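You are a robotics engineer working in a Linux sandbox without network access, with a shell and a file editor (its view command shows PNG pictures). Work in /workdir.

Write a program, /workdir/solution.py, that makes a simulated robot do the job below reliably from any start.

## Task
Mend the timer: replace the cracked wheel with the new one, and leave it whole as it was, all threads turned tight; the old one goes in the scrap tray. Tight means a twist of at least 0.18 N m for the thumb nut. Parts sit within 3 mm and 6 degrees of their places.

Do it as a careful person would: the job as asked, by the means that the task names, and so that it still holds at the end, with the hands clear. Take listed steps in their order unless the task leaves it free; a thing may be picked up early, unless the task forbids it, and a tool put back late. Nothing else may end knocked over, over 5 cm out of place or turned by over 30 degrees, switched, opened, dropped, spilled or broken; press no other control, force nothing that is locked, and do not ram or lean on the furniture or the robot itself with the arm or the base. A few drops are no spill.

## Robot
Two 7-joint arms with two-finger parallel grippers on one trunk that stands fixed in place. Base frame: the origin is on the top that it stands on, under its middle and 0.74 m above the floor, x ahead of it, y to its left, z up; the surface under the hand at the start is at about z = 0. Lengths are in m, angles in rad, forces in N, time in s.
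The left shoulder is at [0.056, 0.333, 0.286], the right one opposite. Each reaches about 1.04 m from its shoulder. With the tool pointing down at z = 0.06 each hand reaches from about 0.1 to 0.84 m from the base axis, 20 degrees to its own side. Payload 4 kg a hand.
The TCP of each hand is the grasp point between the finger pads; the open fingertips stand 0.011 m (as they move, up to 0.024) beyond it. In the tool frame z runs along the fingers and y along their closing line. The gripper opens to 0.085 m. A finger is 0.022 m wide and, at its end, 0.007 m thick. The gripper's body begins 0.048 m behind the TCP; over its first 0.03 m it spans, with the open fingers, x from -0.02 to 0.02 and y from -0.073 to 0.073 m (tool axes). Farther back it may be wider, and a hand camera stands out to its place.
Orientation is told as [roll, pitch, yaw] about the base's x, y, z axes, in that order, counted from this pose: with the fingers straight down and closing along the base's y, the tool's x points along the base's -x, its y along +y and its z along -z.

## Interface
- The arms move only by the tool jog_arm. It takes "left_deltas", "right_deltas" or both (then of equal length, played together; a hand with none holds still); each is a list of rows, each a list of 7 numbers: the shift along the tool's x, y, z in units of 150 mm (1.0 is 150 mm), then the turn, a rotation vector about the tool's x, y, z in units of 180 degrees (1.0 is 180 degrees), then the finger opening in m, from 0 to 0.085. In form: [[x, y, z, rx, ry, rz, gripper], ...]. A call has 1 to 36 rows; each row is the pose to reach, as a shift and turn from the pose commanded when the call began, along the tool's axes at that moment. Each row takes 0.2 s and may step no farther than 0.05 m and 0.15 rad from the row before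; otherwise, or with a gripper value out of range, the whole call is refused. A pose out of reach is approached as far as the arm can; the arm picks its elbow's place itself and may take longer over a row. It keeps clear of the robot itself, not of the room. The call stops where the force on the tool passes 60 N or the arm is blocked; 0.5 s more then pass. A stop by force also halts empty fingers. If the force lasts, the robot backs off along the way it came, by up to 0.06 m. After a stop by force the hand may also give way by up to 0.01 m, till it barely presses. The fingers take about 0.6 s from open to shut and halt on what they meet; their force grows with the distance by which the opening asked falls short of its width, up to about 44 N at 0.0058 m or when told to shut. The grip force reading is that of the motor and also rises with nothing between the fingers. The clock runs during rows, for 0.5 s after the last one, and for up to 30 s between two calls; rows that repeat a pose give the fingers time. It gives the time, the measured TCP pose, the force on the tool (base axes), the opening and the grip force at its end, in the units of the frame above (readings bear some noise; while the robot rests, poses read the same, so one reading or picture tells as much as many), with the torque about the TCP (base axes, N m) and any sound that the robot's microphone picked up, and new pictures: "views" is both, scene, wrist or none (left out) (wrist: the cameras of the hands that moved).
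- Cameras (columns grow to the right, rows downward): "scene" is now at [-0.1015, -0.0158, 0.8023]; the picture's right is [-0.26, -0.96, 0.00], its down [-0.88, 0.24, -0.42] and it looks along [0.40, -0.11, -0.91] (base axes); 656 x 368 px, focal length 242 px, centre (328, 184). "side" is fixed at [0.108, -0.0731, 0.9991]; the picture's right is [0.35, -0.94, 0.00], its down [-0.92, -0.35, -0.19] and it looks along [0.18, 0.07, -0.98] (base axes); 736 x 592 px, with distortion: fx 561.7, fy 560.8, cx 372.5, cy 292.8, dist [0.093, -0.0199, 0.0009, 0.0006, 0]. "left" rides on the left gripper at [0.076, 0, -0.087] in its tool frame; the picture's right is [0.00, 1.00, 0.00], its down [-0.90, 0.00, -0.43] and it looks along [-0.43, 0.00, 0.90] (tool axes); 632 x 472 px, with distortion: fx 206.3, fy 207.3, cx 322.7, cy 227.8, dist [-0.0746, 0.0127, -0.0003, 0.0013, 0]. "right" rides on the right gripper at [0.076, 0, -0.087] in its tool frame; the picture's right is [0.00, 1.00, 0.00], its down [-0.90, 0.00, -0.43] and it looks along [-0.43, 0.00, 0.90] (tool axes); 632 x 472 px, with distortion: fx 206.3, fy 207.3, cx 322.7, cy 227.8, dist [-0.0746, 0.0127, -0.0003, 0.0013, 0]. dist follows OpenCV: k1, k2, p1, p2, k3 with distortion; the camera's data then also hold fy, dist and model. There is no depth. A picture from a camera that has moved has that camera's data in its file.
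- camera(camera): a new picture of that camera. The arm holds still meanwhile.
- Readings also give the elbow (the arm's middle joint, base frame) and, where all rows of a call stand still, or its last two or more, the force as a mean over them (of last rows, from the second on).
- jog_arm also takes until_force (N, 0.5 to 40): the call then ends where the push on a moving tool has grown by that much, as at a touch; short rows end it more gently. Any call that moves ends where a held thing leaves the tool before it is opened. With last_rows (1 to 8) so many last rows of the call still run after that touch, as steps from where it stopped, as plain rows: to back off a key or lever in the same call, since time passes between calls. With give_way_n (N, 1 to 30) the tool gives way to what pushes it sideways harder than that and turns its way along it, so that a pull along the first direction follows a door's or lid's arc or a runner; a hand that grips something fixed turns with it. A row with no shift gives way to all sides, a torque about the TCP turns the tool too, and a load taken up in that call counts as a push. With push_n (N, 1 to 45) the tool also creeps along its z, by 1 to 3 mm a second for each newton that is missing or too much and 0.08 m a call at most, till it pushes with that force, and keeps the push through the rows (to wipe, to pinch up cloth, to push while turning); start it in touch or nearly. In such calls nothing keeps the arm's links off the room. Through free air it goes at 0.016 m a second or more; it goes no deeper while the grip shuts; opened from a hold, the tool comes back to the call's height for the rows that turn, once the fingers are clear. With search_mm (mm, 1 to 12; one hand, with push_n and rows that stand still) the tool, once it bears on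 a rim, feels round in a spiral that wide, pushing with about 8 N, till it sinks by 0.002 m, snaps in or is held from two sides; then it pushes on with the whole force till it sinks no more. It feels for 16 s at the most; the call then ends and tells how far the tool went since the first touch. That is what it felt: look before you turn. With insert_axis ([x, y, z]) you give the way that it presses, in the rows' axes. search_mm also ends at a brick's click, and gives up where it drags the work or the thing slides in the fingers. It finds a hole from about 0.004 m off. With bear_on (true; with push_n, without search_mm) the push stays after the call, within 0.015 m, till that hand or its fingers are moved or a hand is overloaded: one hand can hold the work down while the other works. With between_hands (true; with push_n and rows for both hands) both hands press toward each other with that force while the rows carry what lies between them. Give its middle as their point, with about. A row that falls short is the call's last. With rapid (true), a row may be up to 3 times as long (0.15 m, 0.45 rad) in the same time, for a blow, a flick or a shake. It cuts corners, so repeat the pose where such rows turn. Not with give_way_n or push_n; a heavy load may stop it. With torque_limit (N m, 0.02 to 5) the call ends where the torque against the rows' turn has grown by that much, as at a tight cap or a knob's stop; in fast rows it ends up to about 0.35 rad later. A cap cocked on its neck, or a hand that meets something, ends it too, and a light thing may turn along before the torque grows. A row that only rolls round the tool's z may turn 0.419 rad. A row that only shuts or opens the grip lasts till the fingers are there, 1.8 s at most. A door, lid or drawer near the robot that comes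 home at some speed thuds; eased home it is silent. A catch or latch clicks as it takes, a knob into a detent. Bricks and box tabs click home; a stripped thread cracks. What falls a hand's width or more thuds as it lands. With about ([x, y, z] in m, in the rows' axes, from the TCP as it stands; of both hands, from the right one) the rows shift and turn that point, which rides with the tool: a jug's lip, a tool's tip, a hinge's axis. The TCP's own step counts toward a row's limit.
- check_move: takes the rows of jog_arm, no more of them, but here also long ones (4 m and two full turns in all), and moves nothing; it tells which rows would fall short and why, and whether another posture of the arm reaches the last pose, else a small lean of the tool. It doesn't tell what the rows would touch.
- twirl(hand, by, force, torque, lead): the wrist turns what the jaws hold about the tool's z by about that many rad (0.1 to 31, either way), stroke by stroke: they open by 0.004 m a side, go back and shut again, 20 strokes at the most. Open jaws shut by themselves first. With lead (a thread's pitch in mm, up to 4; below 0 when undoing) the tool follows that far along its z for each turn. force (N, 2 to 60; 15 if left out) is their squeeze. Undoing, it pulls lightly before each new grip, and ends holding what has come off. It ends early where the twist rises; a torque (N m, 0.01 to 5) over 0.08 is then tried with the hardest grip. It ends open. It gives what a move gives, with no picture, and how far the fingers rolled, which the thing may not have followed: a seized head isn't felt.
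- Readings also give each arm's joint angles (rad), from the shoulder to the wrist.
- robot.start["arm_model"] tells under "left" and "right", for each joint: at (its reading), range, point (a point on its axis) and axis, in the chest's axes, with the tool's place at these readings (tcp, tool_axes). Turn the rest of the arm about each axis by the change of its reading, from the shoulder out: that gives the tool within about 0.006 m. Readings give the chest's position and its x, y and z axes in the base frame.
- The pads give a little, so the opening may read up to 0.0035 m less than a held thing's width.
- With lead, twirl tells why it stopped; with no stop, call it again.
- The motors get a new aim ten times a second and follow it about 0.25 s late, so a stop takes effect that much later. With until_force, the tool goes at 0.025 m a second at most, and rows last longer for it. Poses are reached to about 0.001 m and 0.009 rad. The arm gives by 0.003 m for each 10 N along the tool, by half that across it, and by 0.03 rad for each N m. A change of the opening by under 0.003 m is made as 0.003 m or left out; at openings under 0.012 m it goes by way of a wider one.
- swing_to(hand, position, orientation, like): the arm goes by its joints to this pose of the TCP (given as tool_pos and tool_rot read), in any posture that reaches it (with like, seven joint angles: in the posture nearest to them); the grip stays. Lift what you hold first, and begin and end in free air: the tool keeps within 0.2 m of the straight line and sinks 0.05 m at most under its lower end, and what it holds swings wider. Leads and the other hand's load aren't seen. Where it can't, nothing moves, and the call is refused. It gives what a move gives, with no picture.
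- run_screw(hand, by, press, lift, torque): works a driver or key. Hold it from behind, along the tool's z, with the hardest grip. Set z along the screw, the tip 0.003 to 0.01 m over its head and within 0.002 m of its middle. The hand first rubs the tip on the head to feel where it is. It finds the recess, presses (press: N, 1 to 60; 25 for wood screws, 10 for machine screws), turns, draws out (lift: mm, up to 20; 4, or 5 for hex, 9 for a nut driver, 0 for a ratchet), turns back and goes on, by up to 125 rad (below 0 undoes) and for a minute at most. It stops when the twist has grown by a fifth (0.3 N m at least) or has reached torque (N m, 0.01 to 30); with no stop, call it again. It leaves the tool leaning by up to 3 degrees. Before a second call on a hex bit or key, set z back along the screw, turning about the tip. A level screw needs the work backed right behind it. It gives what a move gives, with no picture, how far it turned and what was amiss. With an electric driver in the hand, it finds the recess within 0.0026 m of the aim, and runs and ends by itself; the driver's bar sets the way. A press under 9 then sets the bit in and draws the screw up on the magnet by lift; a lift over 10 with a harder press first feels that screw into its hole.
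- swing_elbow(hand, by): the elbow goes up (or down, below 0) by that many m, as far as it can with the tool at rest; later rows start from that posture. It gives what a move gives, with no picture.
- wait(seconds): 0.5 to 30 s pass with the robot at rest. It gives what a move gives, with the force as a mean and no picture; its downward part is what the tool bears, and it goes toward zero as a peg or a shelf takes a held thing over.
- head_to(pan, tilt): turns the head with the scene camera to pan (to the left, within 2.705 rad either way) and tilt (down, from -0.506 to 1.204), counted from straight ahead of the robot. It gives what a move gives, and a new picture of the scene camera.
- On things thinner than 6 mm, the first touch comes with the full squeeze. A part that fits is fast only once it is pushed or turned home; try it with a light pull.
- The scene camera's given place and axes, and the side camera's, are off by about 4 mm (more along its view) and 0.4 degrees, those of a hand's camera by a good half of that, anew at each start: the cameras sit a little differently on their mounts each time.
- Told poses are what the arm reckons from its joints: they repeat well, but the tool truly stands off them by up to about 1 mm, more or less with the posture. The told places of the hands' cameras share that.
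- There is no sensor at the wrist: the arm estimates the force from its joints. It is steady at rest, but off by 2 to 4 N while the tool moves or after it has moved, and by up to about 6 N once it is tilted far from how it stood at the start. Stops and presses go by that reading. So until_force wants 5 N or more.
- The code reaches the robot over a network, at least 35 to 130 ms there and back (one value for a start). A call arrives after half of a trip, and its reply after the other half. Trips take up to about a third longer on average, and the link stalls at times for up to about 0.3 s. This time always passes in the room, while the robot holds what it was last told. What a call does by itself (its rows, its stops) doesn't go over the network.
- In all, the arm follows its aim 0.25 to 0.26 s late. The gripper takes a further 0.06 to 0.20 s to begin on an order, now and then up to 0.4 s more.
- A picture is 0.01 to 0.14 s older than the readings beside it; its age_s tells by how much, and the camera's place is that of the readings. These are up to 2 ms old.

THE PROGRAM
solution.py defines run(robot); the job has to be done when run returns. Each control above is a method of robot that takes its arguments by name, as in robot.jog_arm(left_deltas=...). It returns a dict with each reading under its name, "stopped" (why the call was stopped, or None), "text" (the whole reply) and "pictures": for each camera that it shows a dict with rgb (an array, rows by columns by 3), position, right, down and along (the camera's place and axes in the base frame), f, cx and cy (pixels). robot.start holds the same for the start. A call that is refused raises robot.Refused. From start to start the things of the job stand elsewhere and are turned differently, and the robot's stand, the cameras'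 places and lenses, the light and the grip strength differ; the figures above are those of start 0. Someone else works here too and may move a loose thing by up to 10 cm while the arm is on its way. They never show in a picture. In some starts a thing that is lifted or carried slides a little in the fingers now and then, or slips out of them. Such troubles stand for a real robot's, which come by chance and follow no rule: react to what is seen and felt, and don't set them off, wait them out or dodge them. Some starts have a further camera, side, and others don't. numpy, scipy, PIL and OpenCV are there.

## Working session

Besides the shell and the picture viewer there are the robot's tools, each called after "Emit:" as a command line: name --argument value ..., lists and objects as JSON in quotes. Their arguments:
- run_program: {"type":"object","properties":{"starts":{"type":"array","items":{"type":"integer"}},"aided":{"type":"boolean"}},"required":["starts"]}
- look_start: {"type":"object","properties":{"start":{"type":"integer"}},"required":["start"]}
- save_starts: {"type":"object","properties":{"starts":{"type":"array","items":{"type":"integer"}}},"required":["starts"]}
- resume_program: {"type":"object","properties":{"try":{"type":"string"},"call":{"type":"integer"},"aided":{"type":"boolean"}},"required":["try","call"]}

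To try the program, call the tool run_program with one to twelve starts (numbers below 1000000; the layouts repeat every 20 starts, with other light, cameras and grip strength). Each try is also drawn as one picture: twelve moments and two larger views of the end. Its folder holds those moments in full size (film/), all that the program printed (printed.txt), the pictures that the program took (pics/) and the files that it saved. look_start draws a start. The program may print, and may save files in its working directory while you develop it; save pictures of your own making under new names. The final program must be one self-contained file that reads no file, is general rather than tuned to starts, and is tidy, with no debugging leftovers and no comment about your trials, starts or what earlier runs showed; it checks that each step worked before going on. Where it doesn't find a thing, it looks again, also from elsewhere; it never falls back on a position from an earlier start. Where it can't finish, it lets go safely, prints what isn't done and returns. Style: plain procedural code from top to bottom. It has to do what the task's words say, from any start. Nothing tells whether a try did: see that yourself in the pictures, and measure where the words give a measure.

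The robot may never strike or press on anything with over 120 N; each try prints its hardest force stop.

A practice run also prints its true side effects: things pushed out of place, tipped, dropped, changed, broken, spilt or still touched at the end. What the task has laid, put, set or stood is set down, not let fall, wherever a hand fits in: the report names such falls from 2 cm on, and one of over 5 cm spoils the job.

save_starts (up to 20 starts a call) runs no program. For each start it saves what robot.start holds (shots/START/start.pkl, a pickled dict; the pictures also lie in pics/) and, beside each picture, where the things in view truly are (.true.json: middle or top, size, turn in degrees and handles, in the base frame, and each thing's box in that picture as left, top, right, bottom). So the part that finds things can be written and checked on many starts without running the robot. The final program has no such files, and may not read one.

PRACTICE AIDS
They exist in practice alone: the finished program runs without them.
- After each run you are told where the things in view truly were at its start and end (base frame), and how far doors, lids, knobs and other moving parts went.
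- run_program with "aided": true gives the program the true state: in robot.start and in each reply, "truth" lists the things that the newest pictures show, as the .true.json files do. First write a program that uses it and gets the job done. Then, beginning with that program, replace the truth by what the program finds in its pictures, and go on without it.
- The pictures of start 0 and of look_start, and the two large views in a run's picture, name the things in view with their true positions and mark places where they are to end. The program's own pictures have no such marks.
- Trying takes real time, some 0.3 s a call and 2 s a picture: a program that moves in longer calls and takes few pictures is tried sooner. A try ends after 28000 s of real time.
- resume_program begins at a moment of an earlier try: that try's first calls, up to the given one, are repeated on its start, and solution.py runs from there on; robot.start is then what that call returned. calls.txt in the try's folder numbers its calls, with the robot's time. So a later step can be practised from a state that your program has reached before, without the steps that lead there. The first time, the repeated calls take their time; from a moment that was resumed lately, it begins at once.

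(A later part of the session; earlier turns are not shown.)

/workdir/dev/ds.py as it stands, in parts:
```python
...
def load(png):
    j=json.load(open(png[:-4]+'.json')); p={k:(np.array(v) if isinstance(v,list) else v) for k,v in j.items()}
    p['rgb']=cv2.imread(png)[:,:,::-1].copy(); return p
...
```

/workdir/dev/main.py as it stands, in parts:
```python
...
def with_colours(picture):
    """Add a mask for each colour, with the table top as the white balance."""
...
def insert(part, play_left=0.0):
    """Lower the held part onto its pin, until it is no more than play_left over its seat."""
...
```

```bash
cd /workdir && ls runs | tail -20; ls runs/014_start5 runs/014_start5/pics | head -40; cat dev/mont.py; for s in 5 8 14 17; do echo == $s; grep -n "!!!!!" runs/014_start$s/log.txt | head -3; done
```

```text
011_start3
011_start5
011_start6
011_start7
012_start0
012_start16
012_start5
013_start15
014_start10
014_start12
014_start14
014_start15
014_start16
014_start17
014_start19
014_start4
014_start5
014_start6
014_start8
014_start9
runs/014_start5:
calls.txt
film
film.png
log.txt
pics
printed.txt
solution.py

runs/014_start5/pics:
000_left.json
000_left.png
000_right.json
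000_right.png
000_scene.json
000_scene.png
000_side.json
000_side.png
005_scene.json
005_scene.png
007_right.json
007_right.png
011_right.json
011_right.png
014_right.json
014_right.png
016_right.json
016_right.png
018_right.json
018_right.png
021_right.json
021_right.png
023_right.json
023_right.png
025_right.json
025_right.png
028_right.json
028_right.png
030_right.json
030_right.png
import cv2,sys,numpy as np
def mont(out,files,cols=3,sc=1.0,rot=False,crop=None):
    ims=[]
    for f in files:
        a=cv2.imread(f)
        if crop: a=a[crop[1]:crop[3],crop[0]:crop[2]]
        if rot: a=a[::-1,::-1].copy()
        a=cv2.resize(a,None,fx=sc,fy=sc,interpolation=cv2.INTER_CUBIC if sc>1 else cv2.INTER_AREA)
        cv2.putText(a,f.split('/')[-1][:-4],(3,14),0,0.5,(255,255,0),1)
        ims.append(a)
    H=max(a.shape[0] for a in ims);W=max(a.shape[1] for a in ims)
    ims=[cv2.copyMakeBorder(a,0,H-a.shape[0],0,W-a.shape[1],0) for a in ims]
    while len(ims)%cols: ims.append(ims[0]*0)
    cv2.imwrite(out,np.vstack([np.hstack(ims[i:i+cols]) for i in range(0,len(ims),cols)]))
if __name__=='__main__':
    import argparse
    p=argparse.ArgumentParser();p.add_argument('out');p.add_argument('files',nargs='+');p.add_argument('-c',type=int,default=3);p.add_argument('-s',type=float,default=1);p.add_argument('-r',action='store_true');p.add_argument('-k',default=None)
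    a=p.parse_args(); mont(a.out,a.files,a.c,a.s,a.r,[int(x) for x in a.k.split(',')] if a.k else None)
== 5
675:    !!!!! the right nut is not where it was seen
684:    !!!!! the right nut is not where it was seen
693:    !!!!! the right nut is not where it was seen
== 8
716:    !!!!! the right nut is not where it was seen
731:    !!!!! the right nut could not be measured
741:    !!!!! the right nut is not where it was seen
== 14
684:    !!!!! the right nut is not where it was seen
693:    !!!!! the right nut is not where it was seen
736:    !!!!! the right nut could not be measured
== 17
671:    !!!!! the right nut could not be measured
680:    !!!!! the right nut is not where it was seen
689:    !!!!! the right nut is not where it was seen
```

```bash
cd /workdir && sed -n 660,695p runs/014_start5/log.txt | cut -c1-220; ls runs/014_start5/pics | grep png | tail -12; ls runs/014_start17/pics | grep png | tail -12
```

```text
#332 jog_ r15 t716.6 [0.2396, -0.0322, 0.0824] [-0.004, -0.002, -1.402] F[-0.1, -0.2, -2.0] Mz -0.01 w 0.0375 q[ 0.4  0.6  2.1 -0. ] 
#333 jog_ r1 t717.4 [0.2393, -0.0325, 0.081] [-0.003, -0.002, -1.398] F[0.5, -1.8, -1.2] Mz 0.06 w 0.0375 q[ 0.4  0.6  2.1 -0. ] 
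#334 twir r0 t760.9 [0.24, -0.0311, 0.08] [0.002, 0.004, -2.899] F[0.8, 0.3, -2.9] Mz -0.04 w 0.0385 q[ 1.   0.5  2.1 -0.9] hand by force torque lead STOP the twist at the wrist rose to the torque asked for >>fingers rol
        TRUE ratchet gear ([0.24, 0.093, 0.037], -90.0, 0)
        TRUE new wheel ([0.24, 0.048, 0.037], 90.0, 0)
        TRUE thumb nut ([0.24, 0.128, 0.061], 145.0, 0)
        TRUE thumb nut ([0.24, -0.032, 0.061], 132.0, 0)
        TRUE token timer chassis ([0.24, 0.048, 0.034], -90.0, 0)
#335 jog_ r1 t761.6 [0.24, -0.0311, 0.0801] [0.002, 0.004, -2.899] F[0.8, 0.4, -3.0] Mz -0.03 w 0.0385 q[ 1.   0.5  2.1 -0.9] 
#336 jog_ r3 t762.8 [0.2396, -0.0315, 0.1104] [0.0, 0.005, -2.899] F[2.0, -0.4, -1.0] Mz 0.1 w 0.0385 q[ 0.9  0.4  2.1 -0.9] 
#337 jog_ r3 t763.9 [0.2393, -0.0319, 0.11] [-0.001, -0.005, 3.138] F[1.4, 0.5, -0.3] Mz 0.08 w 0.0853 q[ 1.   0.4  2.1 -1.1] 
#338 camera
#339 jog_ r12 t766.9 [0.24, -0.0317, 0.1102] [0.004, -0.002, -1.566] F[0.7, 0.1, -1.9] Mz 0.09 w 0.0853 q[0.7 0.4 2.1 0.2] 
#340 jog_ r13 t770.1 [0.2402, -0.0323, 0.11] [0.003, 0.0, -0.003] F[0.8, -0.1, -2.1] Mz 0.14 w 0.0853 q[0.4 0.6 2.1 1.4] 
#341 camera
    !!!!! the right nut is not where it was seen
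    ===== screw the right nut on
#342 jog_ r5 t771.7 [0.2842, 0.0478, 0.1196] [0.002, 0.002, 0.004] F[1.4, -0.8, -0.7] Mz 0.05 w 0.0853 q[0.5 0.7 1.8 1.5] 
#343 camera
    mark 0.99 [ 0.164  -0.4611  0.    ]
    mark 0.989 [-0.1922 -0.4969  0.    ]
    timer [0.2398 0.0478 0.    ] -0.08
#344 jog_ r5 t773.3 [0.239, -0.0327, 0.1096] [0.004, 0.0, 0.004] F[0.5, -0.3, -1.7] Mz 0.08 w 0.0853 q[0.4 0.6 2.1 1.4] 
#345 camera
    !!!!! the right nut is not where it was seen
    ===== screw the right nut on
#346 jog_ r5 t774.9 [0.285, 0.0477, 0.1197] [0.002, 0.002, 0.004] F[-0.1, -0.3, -0.8] Mz 0.06 w 0.0853 q[0.5 0.7 1.8 1.5] 
#347 camera
    mark 0.989 [-0.0779  0.1025  0.    ]
    mark 0.993 [0.0938 0.1329 0.    ]
    timer [0.2398 0.0478 0.    ] -0.01
#348 jog_ r5 t776.5 [0.2399, -0.0326, 0.1103] [0.004, 0.0, 0.002] F[2.0, -1.6, -1.9] Mz 0.04 w 0.0853 q[0.4 0.6 2.1 1.4] 
#349 camera
    !!!!! the right nut is not where it was seen
    ===== screw the right nut on
#350 jog_ r5 t778.2 [0.2841, 0.0476, 0.1196] [0.002, 0.002, 0.004] F[1.5, 0.5, -0.7] Mz 0.1 w 0.0853 q[0.5 0.7 1.8 1.5] 
337_right.png
349_right.png
388_right.png
391_right.png
393_right.png
395_right.png
397_right.png
399_right.png
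401_right.png
403_right.png
405_right.png
407_right.png
340_right.png
352_right.png
391_right.png
394_right.png
396_right.png
398_right.png
400_right.png
402_right.png
404_right.png
406_right.png
408_right.png
410_right.png
```

```bash
cd /workdir && python dev/mont.py v/a.png runs/014_start5/pics/{349,391,393}_right.png runs/014_start17/pics/{391,394,396}_right.png -c 3 -s 2.2 -k 220,130,430,330
```

```text
(no output)
```

View /workdir/v/a.png

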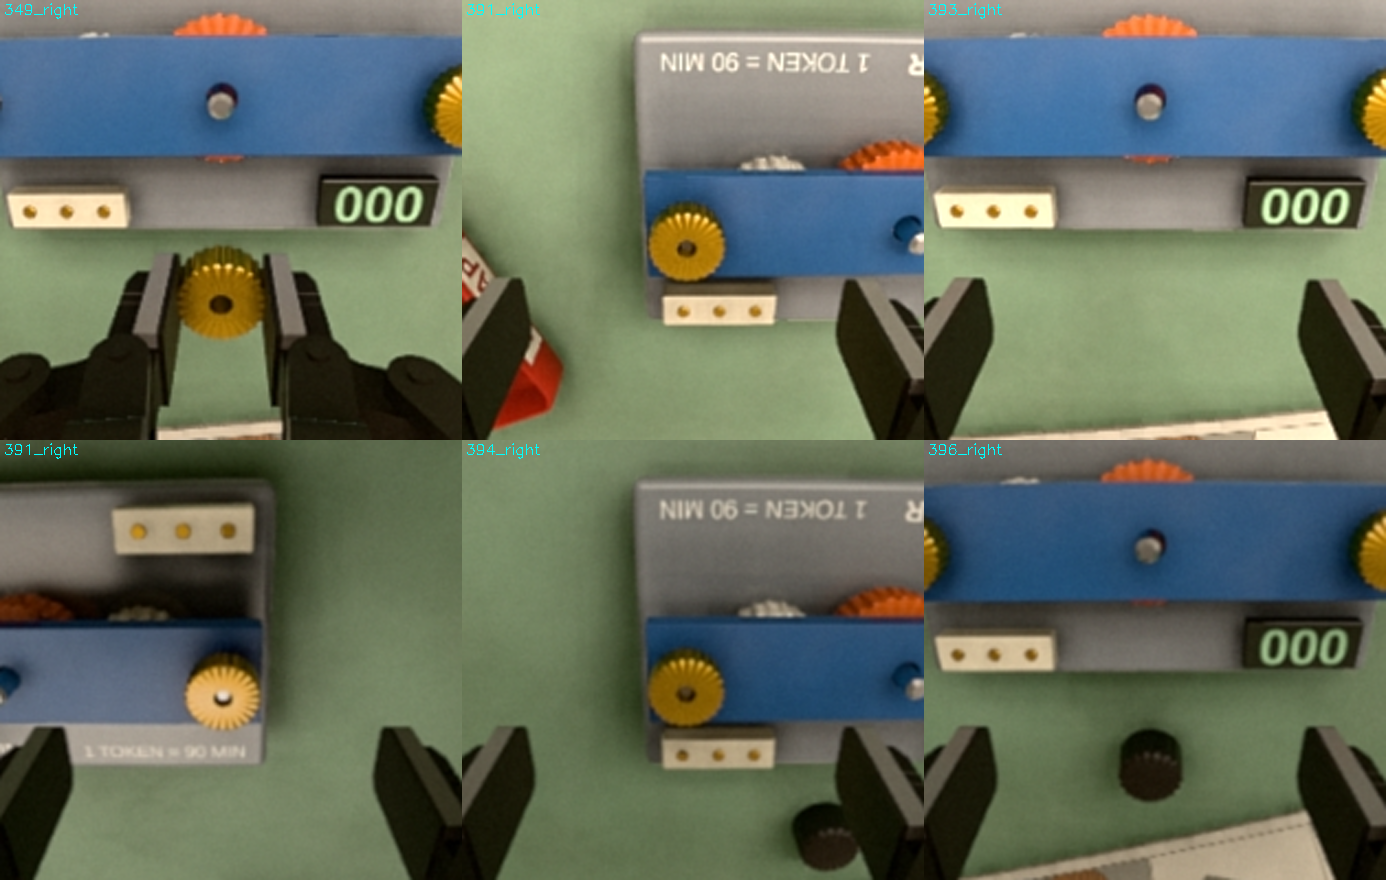

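```bash
cd /workdir && cat /tmp/o2.py | head -30; cat dev/ds.py; grep -n "=====\|!!!!!" runs/014_start19/log.txt | tail -14; grep -n "=====\|!!!!!" runs/014_start9/log.txt | tail -16
```

```text
import sys; sys.path.insert(0,'/workdir/dev')
from ds import *
import main as M, time
M.note=lambda *a:None
S=M.S; ims=[]
for s in STARTS:
    d=db(s); th=things(d); p=M.with_colours(d['high'])
    S['timer'],S['timer yaw']=M.timer_in(p)
    g=M.level_grid(M.AREA,M.AREA_HALF,M.CELL)
    S['free']=cv2.medianBlur((M.sample(p,'table',g)>0.5).astype(np.uint8),5)
    rgb=np.ascontiguousarray(np.clip(M.sample(p,'rgb',g),0,255).astype(np.uint8))
    S['bridge']=b=dict(M.BRIDGE,name='bridge',along=0,at=None)
    t0=time.time(); out=[]
    for part in (dict(M.KNOB,name='knob',along=0),dict(M.NUT,name='rn',along=-.08),dict(M.NUT,name='ln',along=.08),b):
        try: spot,yaw=M.free_spot(part)
        except M.Trouble as e: out.append(str(e)); continue
        out.append((spot[:2].round(2).tolist(),round(float(M.room(spot)),3)))
        for a in (np.linspace(-.075,.075,9) if part is b else [0]):
            q=spot+M.spin(yaw)@[a,0,0]
            M.mark_table(q,part['size'][1]/2+0.003,0,S['free']); M.mark_table(q,part['size'][1]/2,dict(black=(0,0,0),yellow=(255,255,0),blue=(0,0,255))[part['colour']],rgb)
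    print(s,out,round(time.time()-t0,2)); ims.append(rgb[::-1,::-1][20:,40:-40])
cv2.imwrite('/workdir/v/a.png',np.vstack([np.hstack(ims[i:i+3]) for i in(0,3,6,9)])[:,:,::-1])
import pickle,json,glob,cv2,numpy as np
STARTS=[1,2,3,5,6,7,11,12,13,15,16,18]
def db(s): return {p['tag']:p for p in pickle.load(open(f'/workdir/runs/011_start{s}/db.pkl','rb'))}
def things(d):
    out={}
    for p in d.values():
        for t in p['truth']:
            l=out.setdefault(t['name'],[])
            if 'centre' in t and not any(np.allclose(t['centre'],u['centre'],atol=0.003) for u in l): l.append(t)
    return out
def load(png):
    j=json.load(open(png[:-4]+'.json')); p={k:(np.array(v) if isinstance(v,list) else v) for k,v in j.items()}
    p['rgb']=cv2.imread(png)[:,:,::-1].copy(); return p
def proj(p,P):
    d=np.atleast_2d(P)-p['position']; x=d@p['right']/(d@p['along']); y=d@p['down']/(d@p['along'])
    k=p.get('dist',np.zeros(5)); r=x*x+y*y; s=1+k[0]*r+k[1]*r*r+k[4]*r**3
    return np.c_[p['f']*(x*s+2*k[2]*x*y+k[3]*(r+2*x*x))+p['cx'],p.get('fy',p['f'])*(y*s+k[2]*(r+2*y*y)+2*k[3]*x*y)+p['cy']]
270:    ===== take the left nut off
314:    ===== take the bridge off
344:    ===== put the cracked wheel in the scrap tray
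381:    ===== fit the new wheel
436:    ===== fit the bridge
494:    !!!!! the bridge slipped out of the fingers
501:    ===== fit the bridge
519:    !!!!! the bridge could not be measured
520:    ===== fit the bridge
534:    !!!!! the bridge could not be measured
535:    ===== fit the bridge
549:    !!!!! the bridge could not be measured
550:    ===== fit the bridge
564:    !!!!! the bridge could not be measured
124:    ===== take the right nut off
202:    ===== take the left nut off
273:    ===== take the bridge off
296:    !!!!! the bridge slipped out of the fingers
298:    ===== take the bridge off
343:    ===== put the cracked wheel in the scrap tray
378:    ===== fit the new wheel
433:    ===== fit the bridge
463:    !!!!! the fingers did not close on the bridge
465:    ===== fit the bridge
500:    !!!!! the bridge slipped out of the fingers
501:    ===== fit the bridge
559:    ===== screw the left nut on
669:    ===== screw the right nut on
778:    ===== press the knob on
853:    ===== slide the timer back
```

```bash
cd /workdir && sed -n 462,520p runs/014_start19/log.txt | grep -v "gear\|ring" | cut -c1-200; echo; sed -n 285,300p runs/014_start9/log.txt | grep -v "gear\|ring"| cut -c1-200;  echo; sed -n 452,502p runs/014_start9/log.txt | grep -v "gear\|ring"| cut -c1-200
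```

```text
    line_up [ 0.1663 -0.2296  0.    ]
#235 jog_ r1 t491.8 [0.1602, 0.1, 0.0244] [0.004, 0.003, -1.578] F[1.6, 1.6, 2.2] Mz 0.08 w 0.0401 q[ 1.1  0.8  1.9 -0.1] 
        TRUE timer bridge ([0.16, 0.099, 0.004], -90.0, 0)
#236 jog_ r8 t494.1 [0.1596, 0.1, 0.1101] [0.004, 0.002, -1.58] F[0.4, 2.6, -2.1] Mz 0.01 w 0.0401 q[ 1.1  0.6  1.8 -0.1] 
        TRUE timer bridge ([0.159, 0.099, 0.086], -90.0, 0)
#237 jog_ r13 t497.4 [0.3364, 0.0985, 0.1204] [0.004, 0.002, -0.003] F[0.2, 3.1, 0.7] Mz 0.04 w 0.0401 q[0.5 0.8 1.5 1.6] 
        TRUE timer bridge ([0.336, 0.099, 0.096], 0.0, 0)
#238 camera
        TRUE timer bridge ([0.337, 0.099, 0.096], 0.0, 0)
    mark 0.98 [0.1104 0.1458 0.    ]
    mark 0.962 [0.4537 0.035  0.    ]
    timer [0.2916 0.0999 0.    ] 0.6
#239 jog_ r12 t500.6 [0.2912, 0.0992, 0.1099] [0.0, -0.002, -1.566] F[0.5, 1.5, -0.8] Mz 0.07 w 0.0401 q[0.8 0.7 1.6 0.2] 
        TRUE timer bridge ([0.291, 0.099, 0.086], -90.0, 0)
#240 jog_ r1 t501.5 [0.2914, 0.0991, 0.1098] [0.0, -0.002, -1.564] F[0.5, 1.5, -0.8] Mz 0.06 w 0.0401 q[0.8 0.7 1.6 0.2] 
        TRUE timer bridge ([0.291, 0.098, 0.086], -89.0, 0)
#241 jog_ r2 t502.6 [0.2917, 0.0991, 0.1] [0.0, -0.002, -1.562] F[0.8, 2.2, 0.2] Mz 0.25 w 0.0401 q[0.8 0.7 1.6 0.2] until_force
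        TRUE timer bridge ([0.291, 0.099, 0.076], -89.0, 0)
#242 jog_ r1 t503.4 [0.2916, 0.0991, 0.0985] [0.0, -0.002, -1.562] F[0.9, 1.7, 0.6] Mz 0.28 w 0.0401 q[0.8 0.7 1.6 0.2] 
        TRUE timer bridge ([0.291, 0.098, 0.074], -89.0, 0)
    line_up [-0.0152 -0.834   4.    ]
#243 jog_ r1 t504.2 [0.2913, 0.1002, 0.0972] [0.0, -0.002, -1.562] F[0.8, 1.2, 0.1] Mz 0.25 w 0.0401 q[0.8 0.7 1.6 0.2] 
        TRUE timer bridge ([0.291, 0.1, 0.073], -89.0, 0)
    line_up [-0.3152  0.266   2.7   ]
#244 jog_ r1 t505.1 [0.2914, 0.1001, 0.0942] [0.0, -0.003, -1.562] F[0.5, 1.5, -0.2] Mz 0.17 w 0.0401 q[0.8 0.7 1.6 0.2] 
        TRUE timer bridge ([0.291, 0.099, 0.07], -89.0, 0)
    line_up [-0.2152  0.166  -0.3   ]
#245 jog_ r14 t508.4 [0.2914, 0.1004, 0.0742] [0.0, 0.002, -1.562] F[-0.2, 1.5, 0.5] Mz 0.1 w 0.0401 q[0.8 0.7 1.7 0.2] until_force STOP stopped in row 14 (right hand): the force on the tool change
        TRUE timer bridge ([0.291, 0.1, 0.05], -89.0, 0)
#246 jog_ r5 t509.2 [0.2908, 0.1013, 0.0788] [0.0, 0.003, -1.561] F[-5.9, 1.7, 1.1] Mz 0.08 w 0.0079 q[0.8 0.7 1.7 0.2] until_force STOP stopped in row 1 (right hand): the held thing left the tool;
        TRUE timer bridge ([0.29, 0.1, 0.05], -90.0, 0)
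        TRUE token timer chassis ([0.29, 0.099, 0.034], -90.0, 0)
    !!!!! the bridge slipped out of the fingers
#247 jog_ r3 t511.2 [0.2938, 0.1014, 0.1098] [0.002, 0.002, -1.565] F[-0.8, 2.2, -19.0] Mz -0.02 w 0.0079 q[0.8 0.7 1.6 0.2] 
        TRUE timer bridge ([0.293, 0.101, 0.081], -90.0, 0)
        TRUE new wheel ([0.294, 0.1, 0.068], -89.0, 0)
        TRUE token timer chassis ([0.293, 0.099, 0.064], -90.0, 0)
    ===== fit the bridge
#248 jog_ r13 t515.2 [0.2518, 0.0997, 0.3195] [-0.002, -0.007, -0.007] F[-2.4, 2.0, 2.9] Mz 0.15 w 0.0852 q[0.6 0.5 1.3 1.6] 
        TRUE timer bridge ([0.294, 0.101, 0.05], -89.0, 0)
        TRUE new wheel ([0.294, 0.1, 0.037], -88.0, 0)
        TRUE token timer chassis ([0.294, 0.101, 0.034], -88.0, 0)
#249 camera
#250 jog_ r9 t517.8 [0.3137, 0.1022, 0.1096] [-0.002, -0.005, 0.019] F[-0.9, 1.3, 1.1] Mz 0.23 w 0.0852 q[0.6 0.8 1.6 1.6] 
#251 camera
#252 jog_ r12 t521.0 [0.3136, 0.1017, 0.1101] [0.002, 0.004, -1.558] F[-0.4, 2.9, -1.3] Mz 0.13 w 0.0852 q[0.8 0.7 1.6 0.3] 
#253 jog_ r13 t524.2 [0.3133, 0.102, 0.11] [0.0, 0.003, -3.123] F[0.0, 1.6, 1.2] Mz 0.05 w 0.0852 q[ 1.1  0.7  1.6 -1. ] 
#254 camera
    coarse [0.2955 0.1014 0.0475]
    !!!!! the bridge could not be measured
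    ===== fit the bridge

    line_up [-0.7405 -0.0698  5.2   ]
#149 jog_ r1 t324.2 [0.2905, 0.1492, 0.073] [-0.004, -0.007, -1.572] F[-0.4, -0.9, 1.0] Mz -0.08 w 0.0521 q[0.8 0.9 1.5 0.1] 
    line_up [ 0.1595 -0.0698  2.5   ]
#150 jog_ r1 t325.0 [0.2897, 0.1492, 0.0708] [-0.004, -0.007, -1.572] F[-0.1, -0.8, 1.1] Mz -0.03 w 0.0521 q[0.8 0.9 1.5 0.1] 
    line_up [-0.6405 -0.0698  0.3   ]
#151 jog_ r1 t326.6 [0.2898, 0.1491, 0.0708] [-0.002, -0.007, -1.572] F[-0.3, -1.1, 1.1] Mz -0.04 w 0.04 q[0.8 0.9 1.5 0.1] 
        TRUE timer bridge ([0.289, 0.149, 0.05], -90.0, 1)
#152 jog_ r4 t328.0 [0.2907, 0.1494, 0.1107] [-0.002, -0.005, -1.573] F[-0.7, 0.3, -2.6] Mz -0.17 w 0.04 q[0.8 0.8 1.5 0.1] 
        TRUE timer bridge ([0.29, 0.15, 0.09], -90.0, 1)
#153 jog_ r5 t329.9 [0.1592, 0.1507, 0.1096] [0.003, -0.005, -1.571] F[0.1, 0.1, -0.3] Mz -0.25 w 0.0124 q[ 1.   0.7  1.6 -0.2]  STOP stopped in row 5 (right hand): the held thing left the tool;
        TRUE timer bridge ([0.156, 0.152, 0.004], -89.0, 0)
    !!!!! the bridge slipped out of the fingers
#154 jog_ r1 t331.1 [0.1593, 0.1507, 0.1097] [0.003, -0.005, -1.571] F[0.1, 0.1, -0.3] Mz -0.25 w 0.0248 q[ 1.   0.7  1.6 -0.2] 
    ===== take the bridge off
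#155 jog_ r13 t334.3 [0.3398, 0.1492, 0.3202] [0.002, -0.002, -0.002] F[0.4, 0.3, 0.3] Mz -0.19 w 0.0853 q[0.7 0.8 0.9 1.7] 
#156 camera

#233 jog_ r1 t469.2 [0.4377, -0.3101, 0.1103] [0.002, -0.002, -1.573] F[0.7, 0.3, 0.6] Mz -0.17 w 0.0524 q[-0.3  0.5  2.   1.2] 
#234 jog_ r16 t473.0 [0.4378, -0.3101, 0.0297] [0.002, -0.002, -1.573] F[0.7, -0.7, 1.8] Mz -0.01 w 0.0524 q[-0.2  0.7  2.1  1.1] until_force
        TRUE timer bridge ([0.488, -0.325, 0.004], -89.0, 0)
#235 jog_ r1 t473.8 [0.439, -0.31, 0.0287] [0.002, -0.002, -1.573] F[0.3, -0.6, 1.6] Mz 0.0 w 0.0524 q[-0.2  0.7  2.1  1.1] 
    line_up [-0.7023  0.418   4.2   ]
#236 jog_ r1 t474.6 [0.4397, -0.3102, 0.0279] [0.005, -0.002, -1.573] F[-0.5, -0.6, 5.6] Mz -0.05 w 0.0524 q[-0.2  0.7  2.1  1.1] 
    line_up [-0.0023  0.218   3.4   ]
#237 jog_ r1 t475.4 [0.4416, -0.31, 0.0274] [0.011, -0.002, -1.573] F[0.3, -0.9, 8.2] Mz -0.01 w 0.0533 q[-0.2  0.7  2.1  1.1] 
    line_up [1.8977 0.418  2.9   ]
#238 jog_ r1 t476.8 [0.4398, -0.3111, 0.0239] [0.002, -0.002, -1.573] F[1.4, -0.9, 1.5] Mz -0.15 w 0.0 q[-0.2  0.7  2.1  1.1] 
        TRUE timer bridge ([0.482, -0.324, 0.004], -85.0, 0)
    !!!!! the fingers did not close on the bridge
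#239 jog_ r8 t478.9 [0.4394, -0.3105, 0.1092] [0.0, -0.002, -1.571] F[0.4, -0.3, -0.9] Mz -0.03 w 0.0 q[-0.3  0.5  2.   1.2] 
    ===== fit the bridge
#240 jog_ r13 t482.1 [0.3802, -0.1207, 0.3197] [0.002, 0.005, -0.002] F[0.0, -1.5, -0.2] Mz -0.06 w 0.0853 q[-0.2  0.3  1.6  2.3] 
#241 camera
#242 jog_ r12 t485.2 [0.4812, -0.3234, 0.1089] [0.005, 0.0, 0.068] F[-0.5, 0.3, 0.4] Mz -0.16 w 0.0853 q[-0.5  0.7  1.9  2.6] 
#243 camera
#244 jog_ r12 t488.3 [0.4812, -0.3229, 0.1094] [0.0, 0.004, -1.501] F[0.8, -1.1, 0.4] Mz -0.26 w 0.0853 q[-0.3  0.6  1.9  1.3] 
#245 jog_ r13 t491.5 [0.4814, -0.3229, 0.1093] [0.003, 0.0, -3.07] F[-0.1, -1.6, -0.3] Mz -0.19 w 0.0853 q[0.  0.5 1.9 0.1] 
#246 camera
    coarse [ 0.4825 -0.3248  0.0012]
    measured bridge [ 0.4826 -0.3244  0.0001] 94.5
#247 jog_ r12 t494.6 [0.4826, -0.3245, 0.1089] [-0.002, 0.002, -1.492] F[1.0, -1.0, 0.6] Mz -0.19 w 0.0521 q[-0.3  0.6  1.9  1.3] 
#248 jog_ r1 t495.4 [0.4828, -0.3249, 0.1093] [-0.002, 0.002, -1.496] F[1.1, -1.1, 0.4] Mz -0.21 w 0.0521 q[-0.3  0.6  1.9  1.3] 
#249 jog_ r16 t499.1 [0.4827, -0.3247, 0.0293] [-0.002, 0.002, -1.496] F[0.0, -0.4, 1.2] Mz 0.01 w 0.0521 q[-0.2  0.7  1.9  1.3] until_force
#250 jog_ r1 t499.9 [0.4822, -0.3245, 0.0281] [-0.002, 0.002, -1.496] F[0.3, 0.2, 1.3] Mz 0.02 w 0.0521 q[-0.2  0.7  1.9  1.3] 
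    line_up [-0.4262 -0.0836  3.6   ]
#251 jog_ r1 t500.7 [0.4827, -0.3245, 0.0268] [-0.002, 0.002, -1.496] F[0.3, 0.1, 1.7] Mz -0.01 w 0.0521 q[-0.2  0.7  1.9  1.3] 
    line_up [ 0.0738 -0.0836  2.3   ]
#252 jog_ r1 t501.5 [0.4826, -0.3244, 0.0246] [-0.002, 0.002, -1.496] F[0.4, 0.3, 1.7] Mz 0.02 w 0.0521 q[-0.2  0.7  1.9  1.3] 
    line_up [-0.0262  0.0164  0.1   ]
#253 jog_ r1 t503.2 [0.4825, -0.3244, 0.0246] [-0.002, 0.0, -1.496] F[0.7, 0.0, 1.1] Mz -0.04 w 0.04 q[-0.2  0.7  1.9  1.3] 
        TRUE timer bridge ([0.482, -0.324, 0.004], -86.0, 0)
#254 jog_ r8 t505.4 [0.4827, -0.324, 0.1103] [-0.002, 0.002, -1.496] F[1.0, -0.7, -1.9] Mz -0.07 w 0.04 q[-0.3  0.6  1.9  1.3] 
        TRUE timer bridge ([0.482, -0.324, 0.09], -86.0, 0)
#255 jog_ r18 t507.0 [0.4377, -0.1781, 0.1134] [0.0, -0.002, -1.032] F[1.3, -1.4, 0.1] Mz -0.13 w 0.0 q[0.  0.6 1.9 1.4]  STOP stopped in row 6 (right hand): the held thing left the tool;
        TRUE timer bridge ([0.418, -0.221, 0.004], -75.0, 180)
        TRUE cracked wheel ([0.318, -0.18, 0.011], 1.0, 0)
        TRUE scrap tray ([0.315, -0.182, 0.015], -88.0, 0)
    !!!!! the bridge slipped out of the fingers
    ===== fit the bridge
#256 jog_ r9 t509.4 [0.3796, -0.1202, 0.3202] [0.0, 0.002, 0.002] F[0.5, -1.2, 0.0] Mz -0.18 w 0.0853 q[-0.2  0.3  1.6  2.3] 
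```

```bash
cd /workdir && for s in 4 10 6 9 12 16 5; do echo == $s; grep "jog_ l" runs/014_start$s/log.txt | cut -c1-170 | sed 's/F\[.*q\[/q[/' | awk 'NR<=5 || NR>=15' | head -9; done; cat dev/kin.py | head -40; sed -n 1,8p runs/014_start4/calls.txt | cut -c1-200
```

```text
== 4
#1 jog_ l2 t1.0 [0.4103, 0.4347, 0.3491] [0.0, -0.003, 0.0] q[ 0.6  0.2  1.6 -2.6] 
#3 jog_ l7 t4.1 [0.3496, 0.6209, 0.3297] [-0.002, -0.002, 0.002] q[-0.   0.4  1.5 -2. ] 
#27 jog_ l11 t36.9 [0.3221, 0.3044, 0.2972] [0.003, 0.004, 0.003] q[-1.  -0.1  1.9 -3.1] 
#28 jog_ l6 t39.6 [0.3026, 0.2038, 0.1766] [-0.621, 0.52, -0.174] q[-2.6 -0.7  2.  -2.3] 
#29 jog_ l9 t42.0 [0.3019, 0.2047, 0.0889] [-0.618, 0.522, -0.166] q[-2.7 -0.9  2.  -2.1] 
#41 jog_ l11 t58.6 [0.3222, 0.3042, 0.2981] [0.005, 0.0, -0.004] q[-1.5 -0.4  1.9 -2.7] 
#42 jog_ l2 t59.6 [0.3222, 0.3042, 0.3306] [0.007, 0.0, -0.003] q[-1.5 -0.4  1.9 -2.7] 
#43 jog_ l11 t62.5 [0.3516, 0.6199, 0.3301] [-0.002, 0.002, -0.005] q[-1.5  0.4  1.5 -2.7] 
#49 jog_ l11 t72.4 [0.3219, 0.3036, 0.2975] [0.004, 0.002, -0.005] q[-1.5 -0.3  1.9 -2.7] 
== 10
#1 jog_ l2 t1.0 [0.485, 0.429, 0.3508] [0.002, -0.003, -0.002] q[ 0.4  0.4  1.4 -2.6] 
#3 jog_ l8 t4.7 [0.3493, 0.6207, 0.3299] [-0.002, 0.0, -0.002] q[-0.1  0.3  1.5 -2. ] 
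#27 jog_ l13 t38.7 [0.3227, 0.2551, 0.2969] [0.001, -0.004, 0.002] q[-1.3 -0.2  1.9 -3.1] 
#28 jog_ l6 t40.8 [0.3029, 0.1554, 0.1769] [-0.616, 0.52, -0.171] q[-2.5 -0.7  2.  -2.4] 
#29 jog_ l9 t43.3 [0.3024, 0.1548, 0.0883] [-0.618, 0.524, -0.168] q[-2.6 -0.9  2.  -2.2] 
#41 jog_ l11 t58.9 [0.3232, 0.2536, 0.2972] [-0.002, -0.002, 0.0] q[-1.5 -0.5  1.9 -2.7] 
#42 jog_ l2 t59.9 [0.3232, 0.2534, 0.3305] [0.0, -0.002, 0.0] q[-1.5 -0.5  1.8 -2.7] 
#43 jog_ l13 t63.8 [0.3519, 0.6196, 0.3304] [0.0, 0.004, -0.002] q[-1.5  0.4  1.5 -2.7] 
#49 jog_ l13 t74.2 [0.323, 0.2537, 0.2963] [0.008, 0.002, -0.001] q[-1.5 -0.5  1.9 -2.7] 
== 6
#1 jog_ l3 t1.2 [0.4668, 0.4042, 0.3502] [0.0, -0.002, -0.002] q[ 0.5  0.3  1.5 -2.7] 
#3 jog_ l9 t4.5 [0.3489, 0.6202, 0.3298] [-0.004, -0.002, -0.002] q[-0.1  0.3  1.5 -2. ] 
#27 jog_ l13 t35.6 [0.2711, 0.2548, 0.2962] [0.005, -0.002, 0.002] q[-0.8 -0.3  2.  -3.1] 
#28 jog_ l6 t38.4 [0.2516, 0.1547, 0.177] [-0.619, 0.522, -0.179] q[-2.4 -0.7  2.1 -2.3] 
#29 jog_ l9 t40.9 [0.2516, 0.1549, 0.0891] [-0.62, 0.522, -0.178] q[-2.5 -0.9  2.2 -2.1] 
#52 jog_ l11 t67.5 [0.2713, 0.2537, 0.2981] [0.0, 0.001, 0.002] q[-1.3 -0.5  2.  -2.7] 
#53 jog_ l2 t68.5 [0.2721, 0.2536, 0.3305] [0.0, 0.001, 0.002] q[-1.2 -0.5  1.9 -2.7] 
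#54 jog_ l13 t71.7 [0.3502, 0.6191, 0.3315] [-0.002, 0.003, 0.0] q[-1.4  0.3  1.5 -2.6] 
== 9
#1 jog_ l2 t1.0 [0.4112, 0.3042, 0.3497] [0.001, -0.002, 0.004] q[-1.   0.4  1.6  2.6] 
#3 jog_ l11 t5.0 [0.3492, 0.621, 0.3297] [-0.004, 0.0, 0.002] q[-1.6  0.9  1.5  3.1] 
#27 jog_ l11 t36.3 [0.3219, 0.3044, 0.2971] [0.002, -0.002, -0.002] q[-1.3  0.5  2.   2.4] 
#28 jog_ l6 t38.2 [0.3023, 0.2047, 0.1772] [-0.611, 0.529, -0.171] q[-0.8  1.1  1.9  2.5] 
#29 jog_ l9 t40.6 [0.302, 0.2046, 0.0887] [-0.612, 0.529, -0.171] q[-0.8  1.2  2.   2.5] 
#56 jog_ l11 t71.6 [0.3208, 0.3059, 0.2968] [-0.002, -0.002, 0.004] q[-1.3  0.5  2.   2.4] 
#57 jog_ l2 t72.6 [0.3208, 0.3061, 0.3301] [-0.004, -0.002, 0.004] q[-1.4  0.5  1.9  2.4] 
#58 jog_ l11 t75.5 [0.3476, 0.622, 0.3281] [-0.005, -0.003, 0.002] q[-1.6  0.9  1.5  3. ] 
== 12
#1 jog_ l2 t1.0 [0.4402, 0.2532, 0.3502] [0.0, -0.003, -0.001] q[-0.4  0.3  1.5  2.8] 
#3 jog_ l13 t6.2 [0.3496, 0.6191, 0.331] [0.0, 0.0, -0.002] q[-1.6  0.9  1.5  3.1] 
#27 jog_ l15 t39.0 [0.2735, 0.2039, 0.2976] [0.002, 0.0, 0.002] q[-1.3  0.2  2.   2.3] 
#28 jog_ l6 t41.2 [0.2531, 0.1032, 0.1768] [-0.62, 0.527, -0.176] q[-0.6  0.9  2.1  2.6] 
#29 jog_ l9 t43.7 [0.253, 0.1035, 0.0895] [-0.62, 0.527, -0.174] q[-0.5  1.   2.1  2.6] 
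#53 jog_ l11 t73.0 [0.2728, 0.2032, 0.2969] [0.002, 0.0, 0.003] q[-1.3  0.2  2.   2.3] 
#54 jog_ l2 t74.1 [0.2726, 0.2034, 0.3306] [0.002, -0.002, 0.003] q[-1.4  0.3  1.9  2.3] 
#55 jog_ l15 t77.7 [0.3485, 0.6205, 0.3305] [-0.003, 0.0, 0.004] q[-1.6  0.9  1.5  3. ] 
== 16
#1 jog_ l3 t1.2 [0.4048, 0.3127, 0.3504] [0.0, -0.003, 0.002] q[-1.   0.6  1.6  2.4] 
#3 jog_ l11 t5.2 [0.3495, 0.6203, 0.3296] [-0.002, 0.0, 0.002] q[-1.6  0.9  1.5  3. ] 
#27 jog_ l13 t36.5 [0.2214, 0.2539, 0.2965] [0.002, -0.004, 0.001] q[-1.7  0.4  2.1  2.3] 
#28 jog_ l6 t38.4 [0.2016, 0.1534, 0.1764] [-0.616, 0.527, -0.174] q[-0.8  0.8  2.3  2.6] 
#29 jog_ l9 t40.7 [0.2017, 0.1538, 0.0887] [-0.614, 0.523, -0.171] q[-0.6  1.   2.3  2.7] 
#53 jog_ l13 t71.1 [0.3506, 0.6204, 0.3289] [-0.004, 0.002, 0.003] q[-1.6  0.9  1.5  3. ] 
== 5
#1 jog_ l4 t1.4 [0.4382, 0.257, 0.3505] [0.0, -0.002, -0.002] q[-0.6  0.4  1.5  2.6] 
#3 jog_ l13 t6.4 [0.3506, 0.6192, 0.3304] [0.002, 0.0, -0.002] q[-1.6  0.9  1.5  3.1] 
#27 jog_ l15 t38.1 [0.2724, 0.2054, 0.2971] [0.002, -0.002, -0.002] q[-1.3  0.2  2.   2.3] 
#28 jog_ l6 t40.2 [0.2513, 0.105, 0.177] [-0.612, 0.523, -0.171] q[-0.6  0.9  2.1  2.6] 
#29 jog_ l9 t42.6 [0.2519, 0.1049, 0.089] [-0.614, 0.523, -0.173] q[-0.5  1.   2.1  2.6] 
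#53 jog_ l11 t70.6 [0.2724, 0.2049, 0.297] [-0.005, 0.002, -0.001] q[-1.3  0.2  2.   2.3] 
#54 jog_ l2 t71.6 [0.2719, 0.205, 0.3302] [-0.007, 0.0, -0.002] q[-1.4  0.3  1.9  2.3] 
#55 jog_ l15 t75.1 [0.3494, 0.6206, 0.3282] [-0.011, 0.002, -0.003] q[-1.6  0.9  1.5  3. ] 
import numpy as np, pickle
from scipy.spatial.transform import Rotation as Rot
from scipy.optimize import least_squares
R0=np.diag([-1.,1.,-1.])
st=pickle.load(open('/workdir/shots/0/start.pkl','rb'))
CH=np.array(st['chest position'])
def fk(h,q):
    m=st['arm_model'][h]; R=np.eye(3); t=np.zeros(3); pts=[]
    for a,p,ax,qi in zip(m['at'],m['point'],m['axis'],q):
        p=np.array(p); pts.append(R@p+t+CH)
        Ri=Rot.from_rotvec(np.array(ax)/np.linalg.norm(ax)*(qi-a)).as_matrix()
        t=t+R@(p-Ri@p); R=R@Ri
    return R@np.array(m['tcp'])+t+CH, R@np.array(m['tool_axes']).T, np.array(pts)
def ik(h,p,R,q0):
    m=st['arm_model'][h]; lo,hi=np.array(m['range']).T
    def f(q):
        a,B,_=fk(h,q); return np.r_[(a-p)*10,Rot.from_matrix(B@R.T).as_rotvec(),0.003*(q-q0)]
    s=least_squares(f,np.clip(q0,lo+1e-3,hi-1e-3),bounds=(lo,hi))
    return s.x,np.linalg.norm(s.fun[:6])
def track(h,path,q0):
    q=np.array(q0)
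    for p,R in path:
        a,B,_=fk(h,q); rv=Rot.from_matrix(R@B.T).as_rotvec()
        for s in np.linspace(0,1,7)[1:]:
            q,e=ik(h,a+(p-a)*s,Rot.from_rotvec(rv*s).as_matrix()@B,q)
    return q,e
def Rz(a): return Rot.from_euler('z',a,degrees=True).as_matrix()
def Ry(a): return Rot.from_euler('y',a,degrees=True).as_matrix()
if __name__=='__main__':
    np.set_printoptions(precision=2,suppress=True,linewidth=200)
    for c in [(0.19,0.1),(0.19,0.2),(0.24,0.05),(0.24,0.15),(0.29,0.1),(0.29,0.15)]:
        print(c)
        for yaw in (0,-90,-180,57):
            q,e=track('right',[(np.array([*c,0.08]),Rz(yaw/2)@R0),(np.array([*c,0.08]),Rz(yaw)@R0)],st['arm_model']['right']['at']); print('  R',yaw,q,round(e,3),fk('right',q)[2][3])
        for az,t,spin in ((57,45,-90),(57,45,-135),(57,45,0),(57,45,90),(57,45,180)):
            R=Rz(az)@Ry(t)@Rz(spin)@R0
            u=-R[:,2]; P=np.array([c[0],c[1]+0.042,0.06])+0.024*u
            q,e=track('left',[(P+0.1*u,Rz(az)@Ry(t/2)@Rz((spin-az)/2)@R0),(P,R)],st['arm_model']['left']['at']); print('  L',az,t,spin,q,round(e,3),'elbow',fk('left',q)[2][3],'cam',P+R@[0.076,0,-0.087]-[*c,0])
1 1.0 s jog_arm
2 2.0 s jog_arm
3 4.1 s jog_arm
4 5.3 s head_to
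5 6.5 s jog_arm
6 6.6 s camera
7 9.7 s jog_arm
8 12.9 s jog_arm
```

```bash
cd /workdir && cat > /tmp/o3.py <<'E'
import sys; sys.path.insert(0,'/workdir/dev')
from ds import *
import main as M
ims=[]
for f in ('runs/014_start5/pics/391_right.png','runs/014_start17/pics/394_right.png'):
    p=M.with_colours(load(f)); a=p['rgb'].astype(np.uint8).copy(); a[p['yellow']>0]=(255,0,255)
    ims.append(cv2.resize(a[180:300,280:400,::-1],None,fx=4,fy=4,interpolation=0))
cv2.imwrite('v/a.png',np.hstack(ims))
E
python /tmp/o3.py; grep -h -B3 -A2 "slipped" runs/01[2-4]*/log.txt | grep "held thing\|slipped" | cut -c1-150
```

```text
#152 jog_ r5 t327.1 [0.2919, 0.1424, 0.1101] [-0.003, -0.005, -1.566] F[-1.1, -1.1, 0.2] Mz 0.12 w 0.0  STOP stopped in row 5 (right hand): the held t
    !!!!! the bridge slipped out of the fingers
    !!!!! the cracked wheel slipped out of the fingers
    !!!!! the new wheel slipped out of the fingers
#300 jog_ r7 t668.1 [0.3196, -0.1207, 0.0893] [0.001, 0.003, -0.545] F[-0.6, 0.9, -0.2] Mz -0.03 w 0.0 q[0.2 0.5 2.2 1.3]  STOP stopped in row 6 (righ
    !!!!! the right nut slipped out of the fingers
#316 jog_ r7 t696.2 [0.3479, -0.0945, 0.1106] [0.003, -0.003, -0.276] F[0.1, 0.6, -0.6] Mz -0.06 w 0.0 q[0.1 0.6 2.  1.6]  STOP stopped in row 7 (righ
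    !!!!! the right nut slipped out of the fingers
#215 jog_ r8 t431.5 [0.3195, 0.221, 0.0731] [0.002, 0.007, -1.573] F[-0.7, -1.7, -0.3] Mz 0.01 w 0.0248 q[0.9 1.  1.2 0.2]  STOP stopped in row 5 (rig
    !!!!! the bridge slipped out of the fingers
#133 jog_ r5 t313.6 [0.2592, 0.2701, 0.1102] [0.0, 0.0, 0.005] F[1.2, 3.9, 0.7] Mz 0.19 w 0.0 q[0.9 1.1 1.  1.5]  STOP stopped in row 5 (right hand): 
    !!!!! the left nut slipped out of the fingers
#246 jog_ r5 t509.2 [0.2908, 0.1013, 0.0788] [0.0, 0.003, -1.561] F[-5.9, 1.7, 1.1] Mz 0.08 w 0.0079 q[0.8 0.7 1.7 0.2] until_force STOP stopped in ro
    !!!!! the bridge slipped out of the fingers
#153 jog_ r5 t329.9 [0.1592, 0.1507, 0.1096] [0.003, -0.005, -1.571] F[0.1, 0.1, -0.3] Mz -0.25 w 0.0124 q[ 1.   0.7  1.6 -0.2]  STOP stopped in row 5
    !!!!! the bridge slipped out of the fingers
    !!!!! the bridge slipped out of the fingers
```

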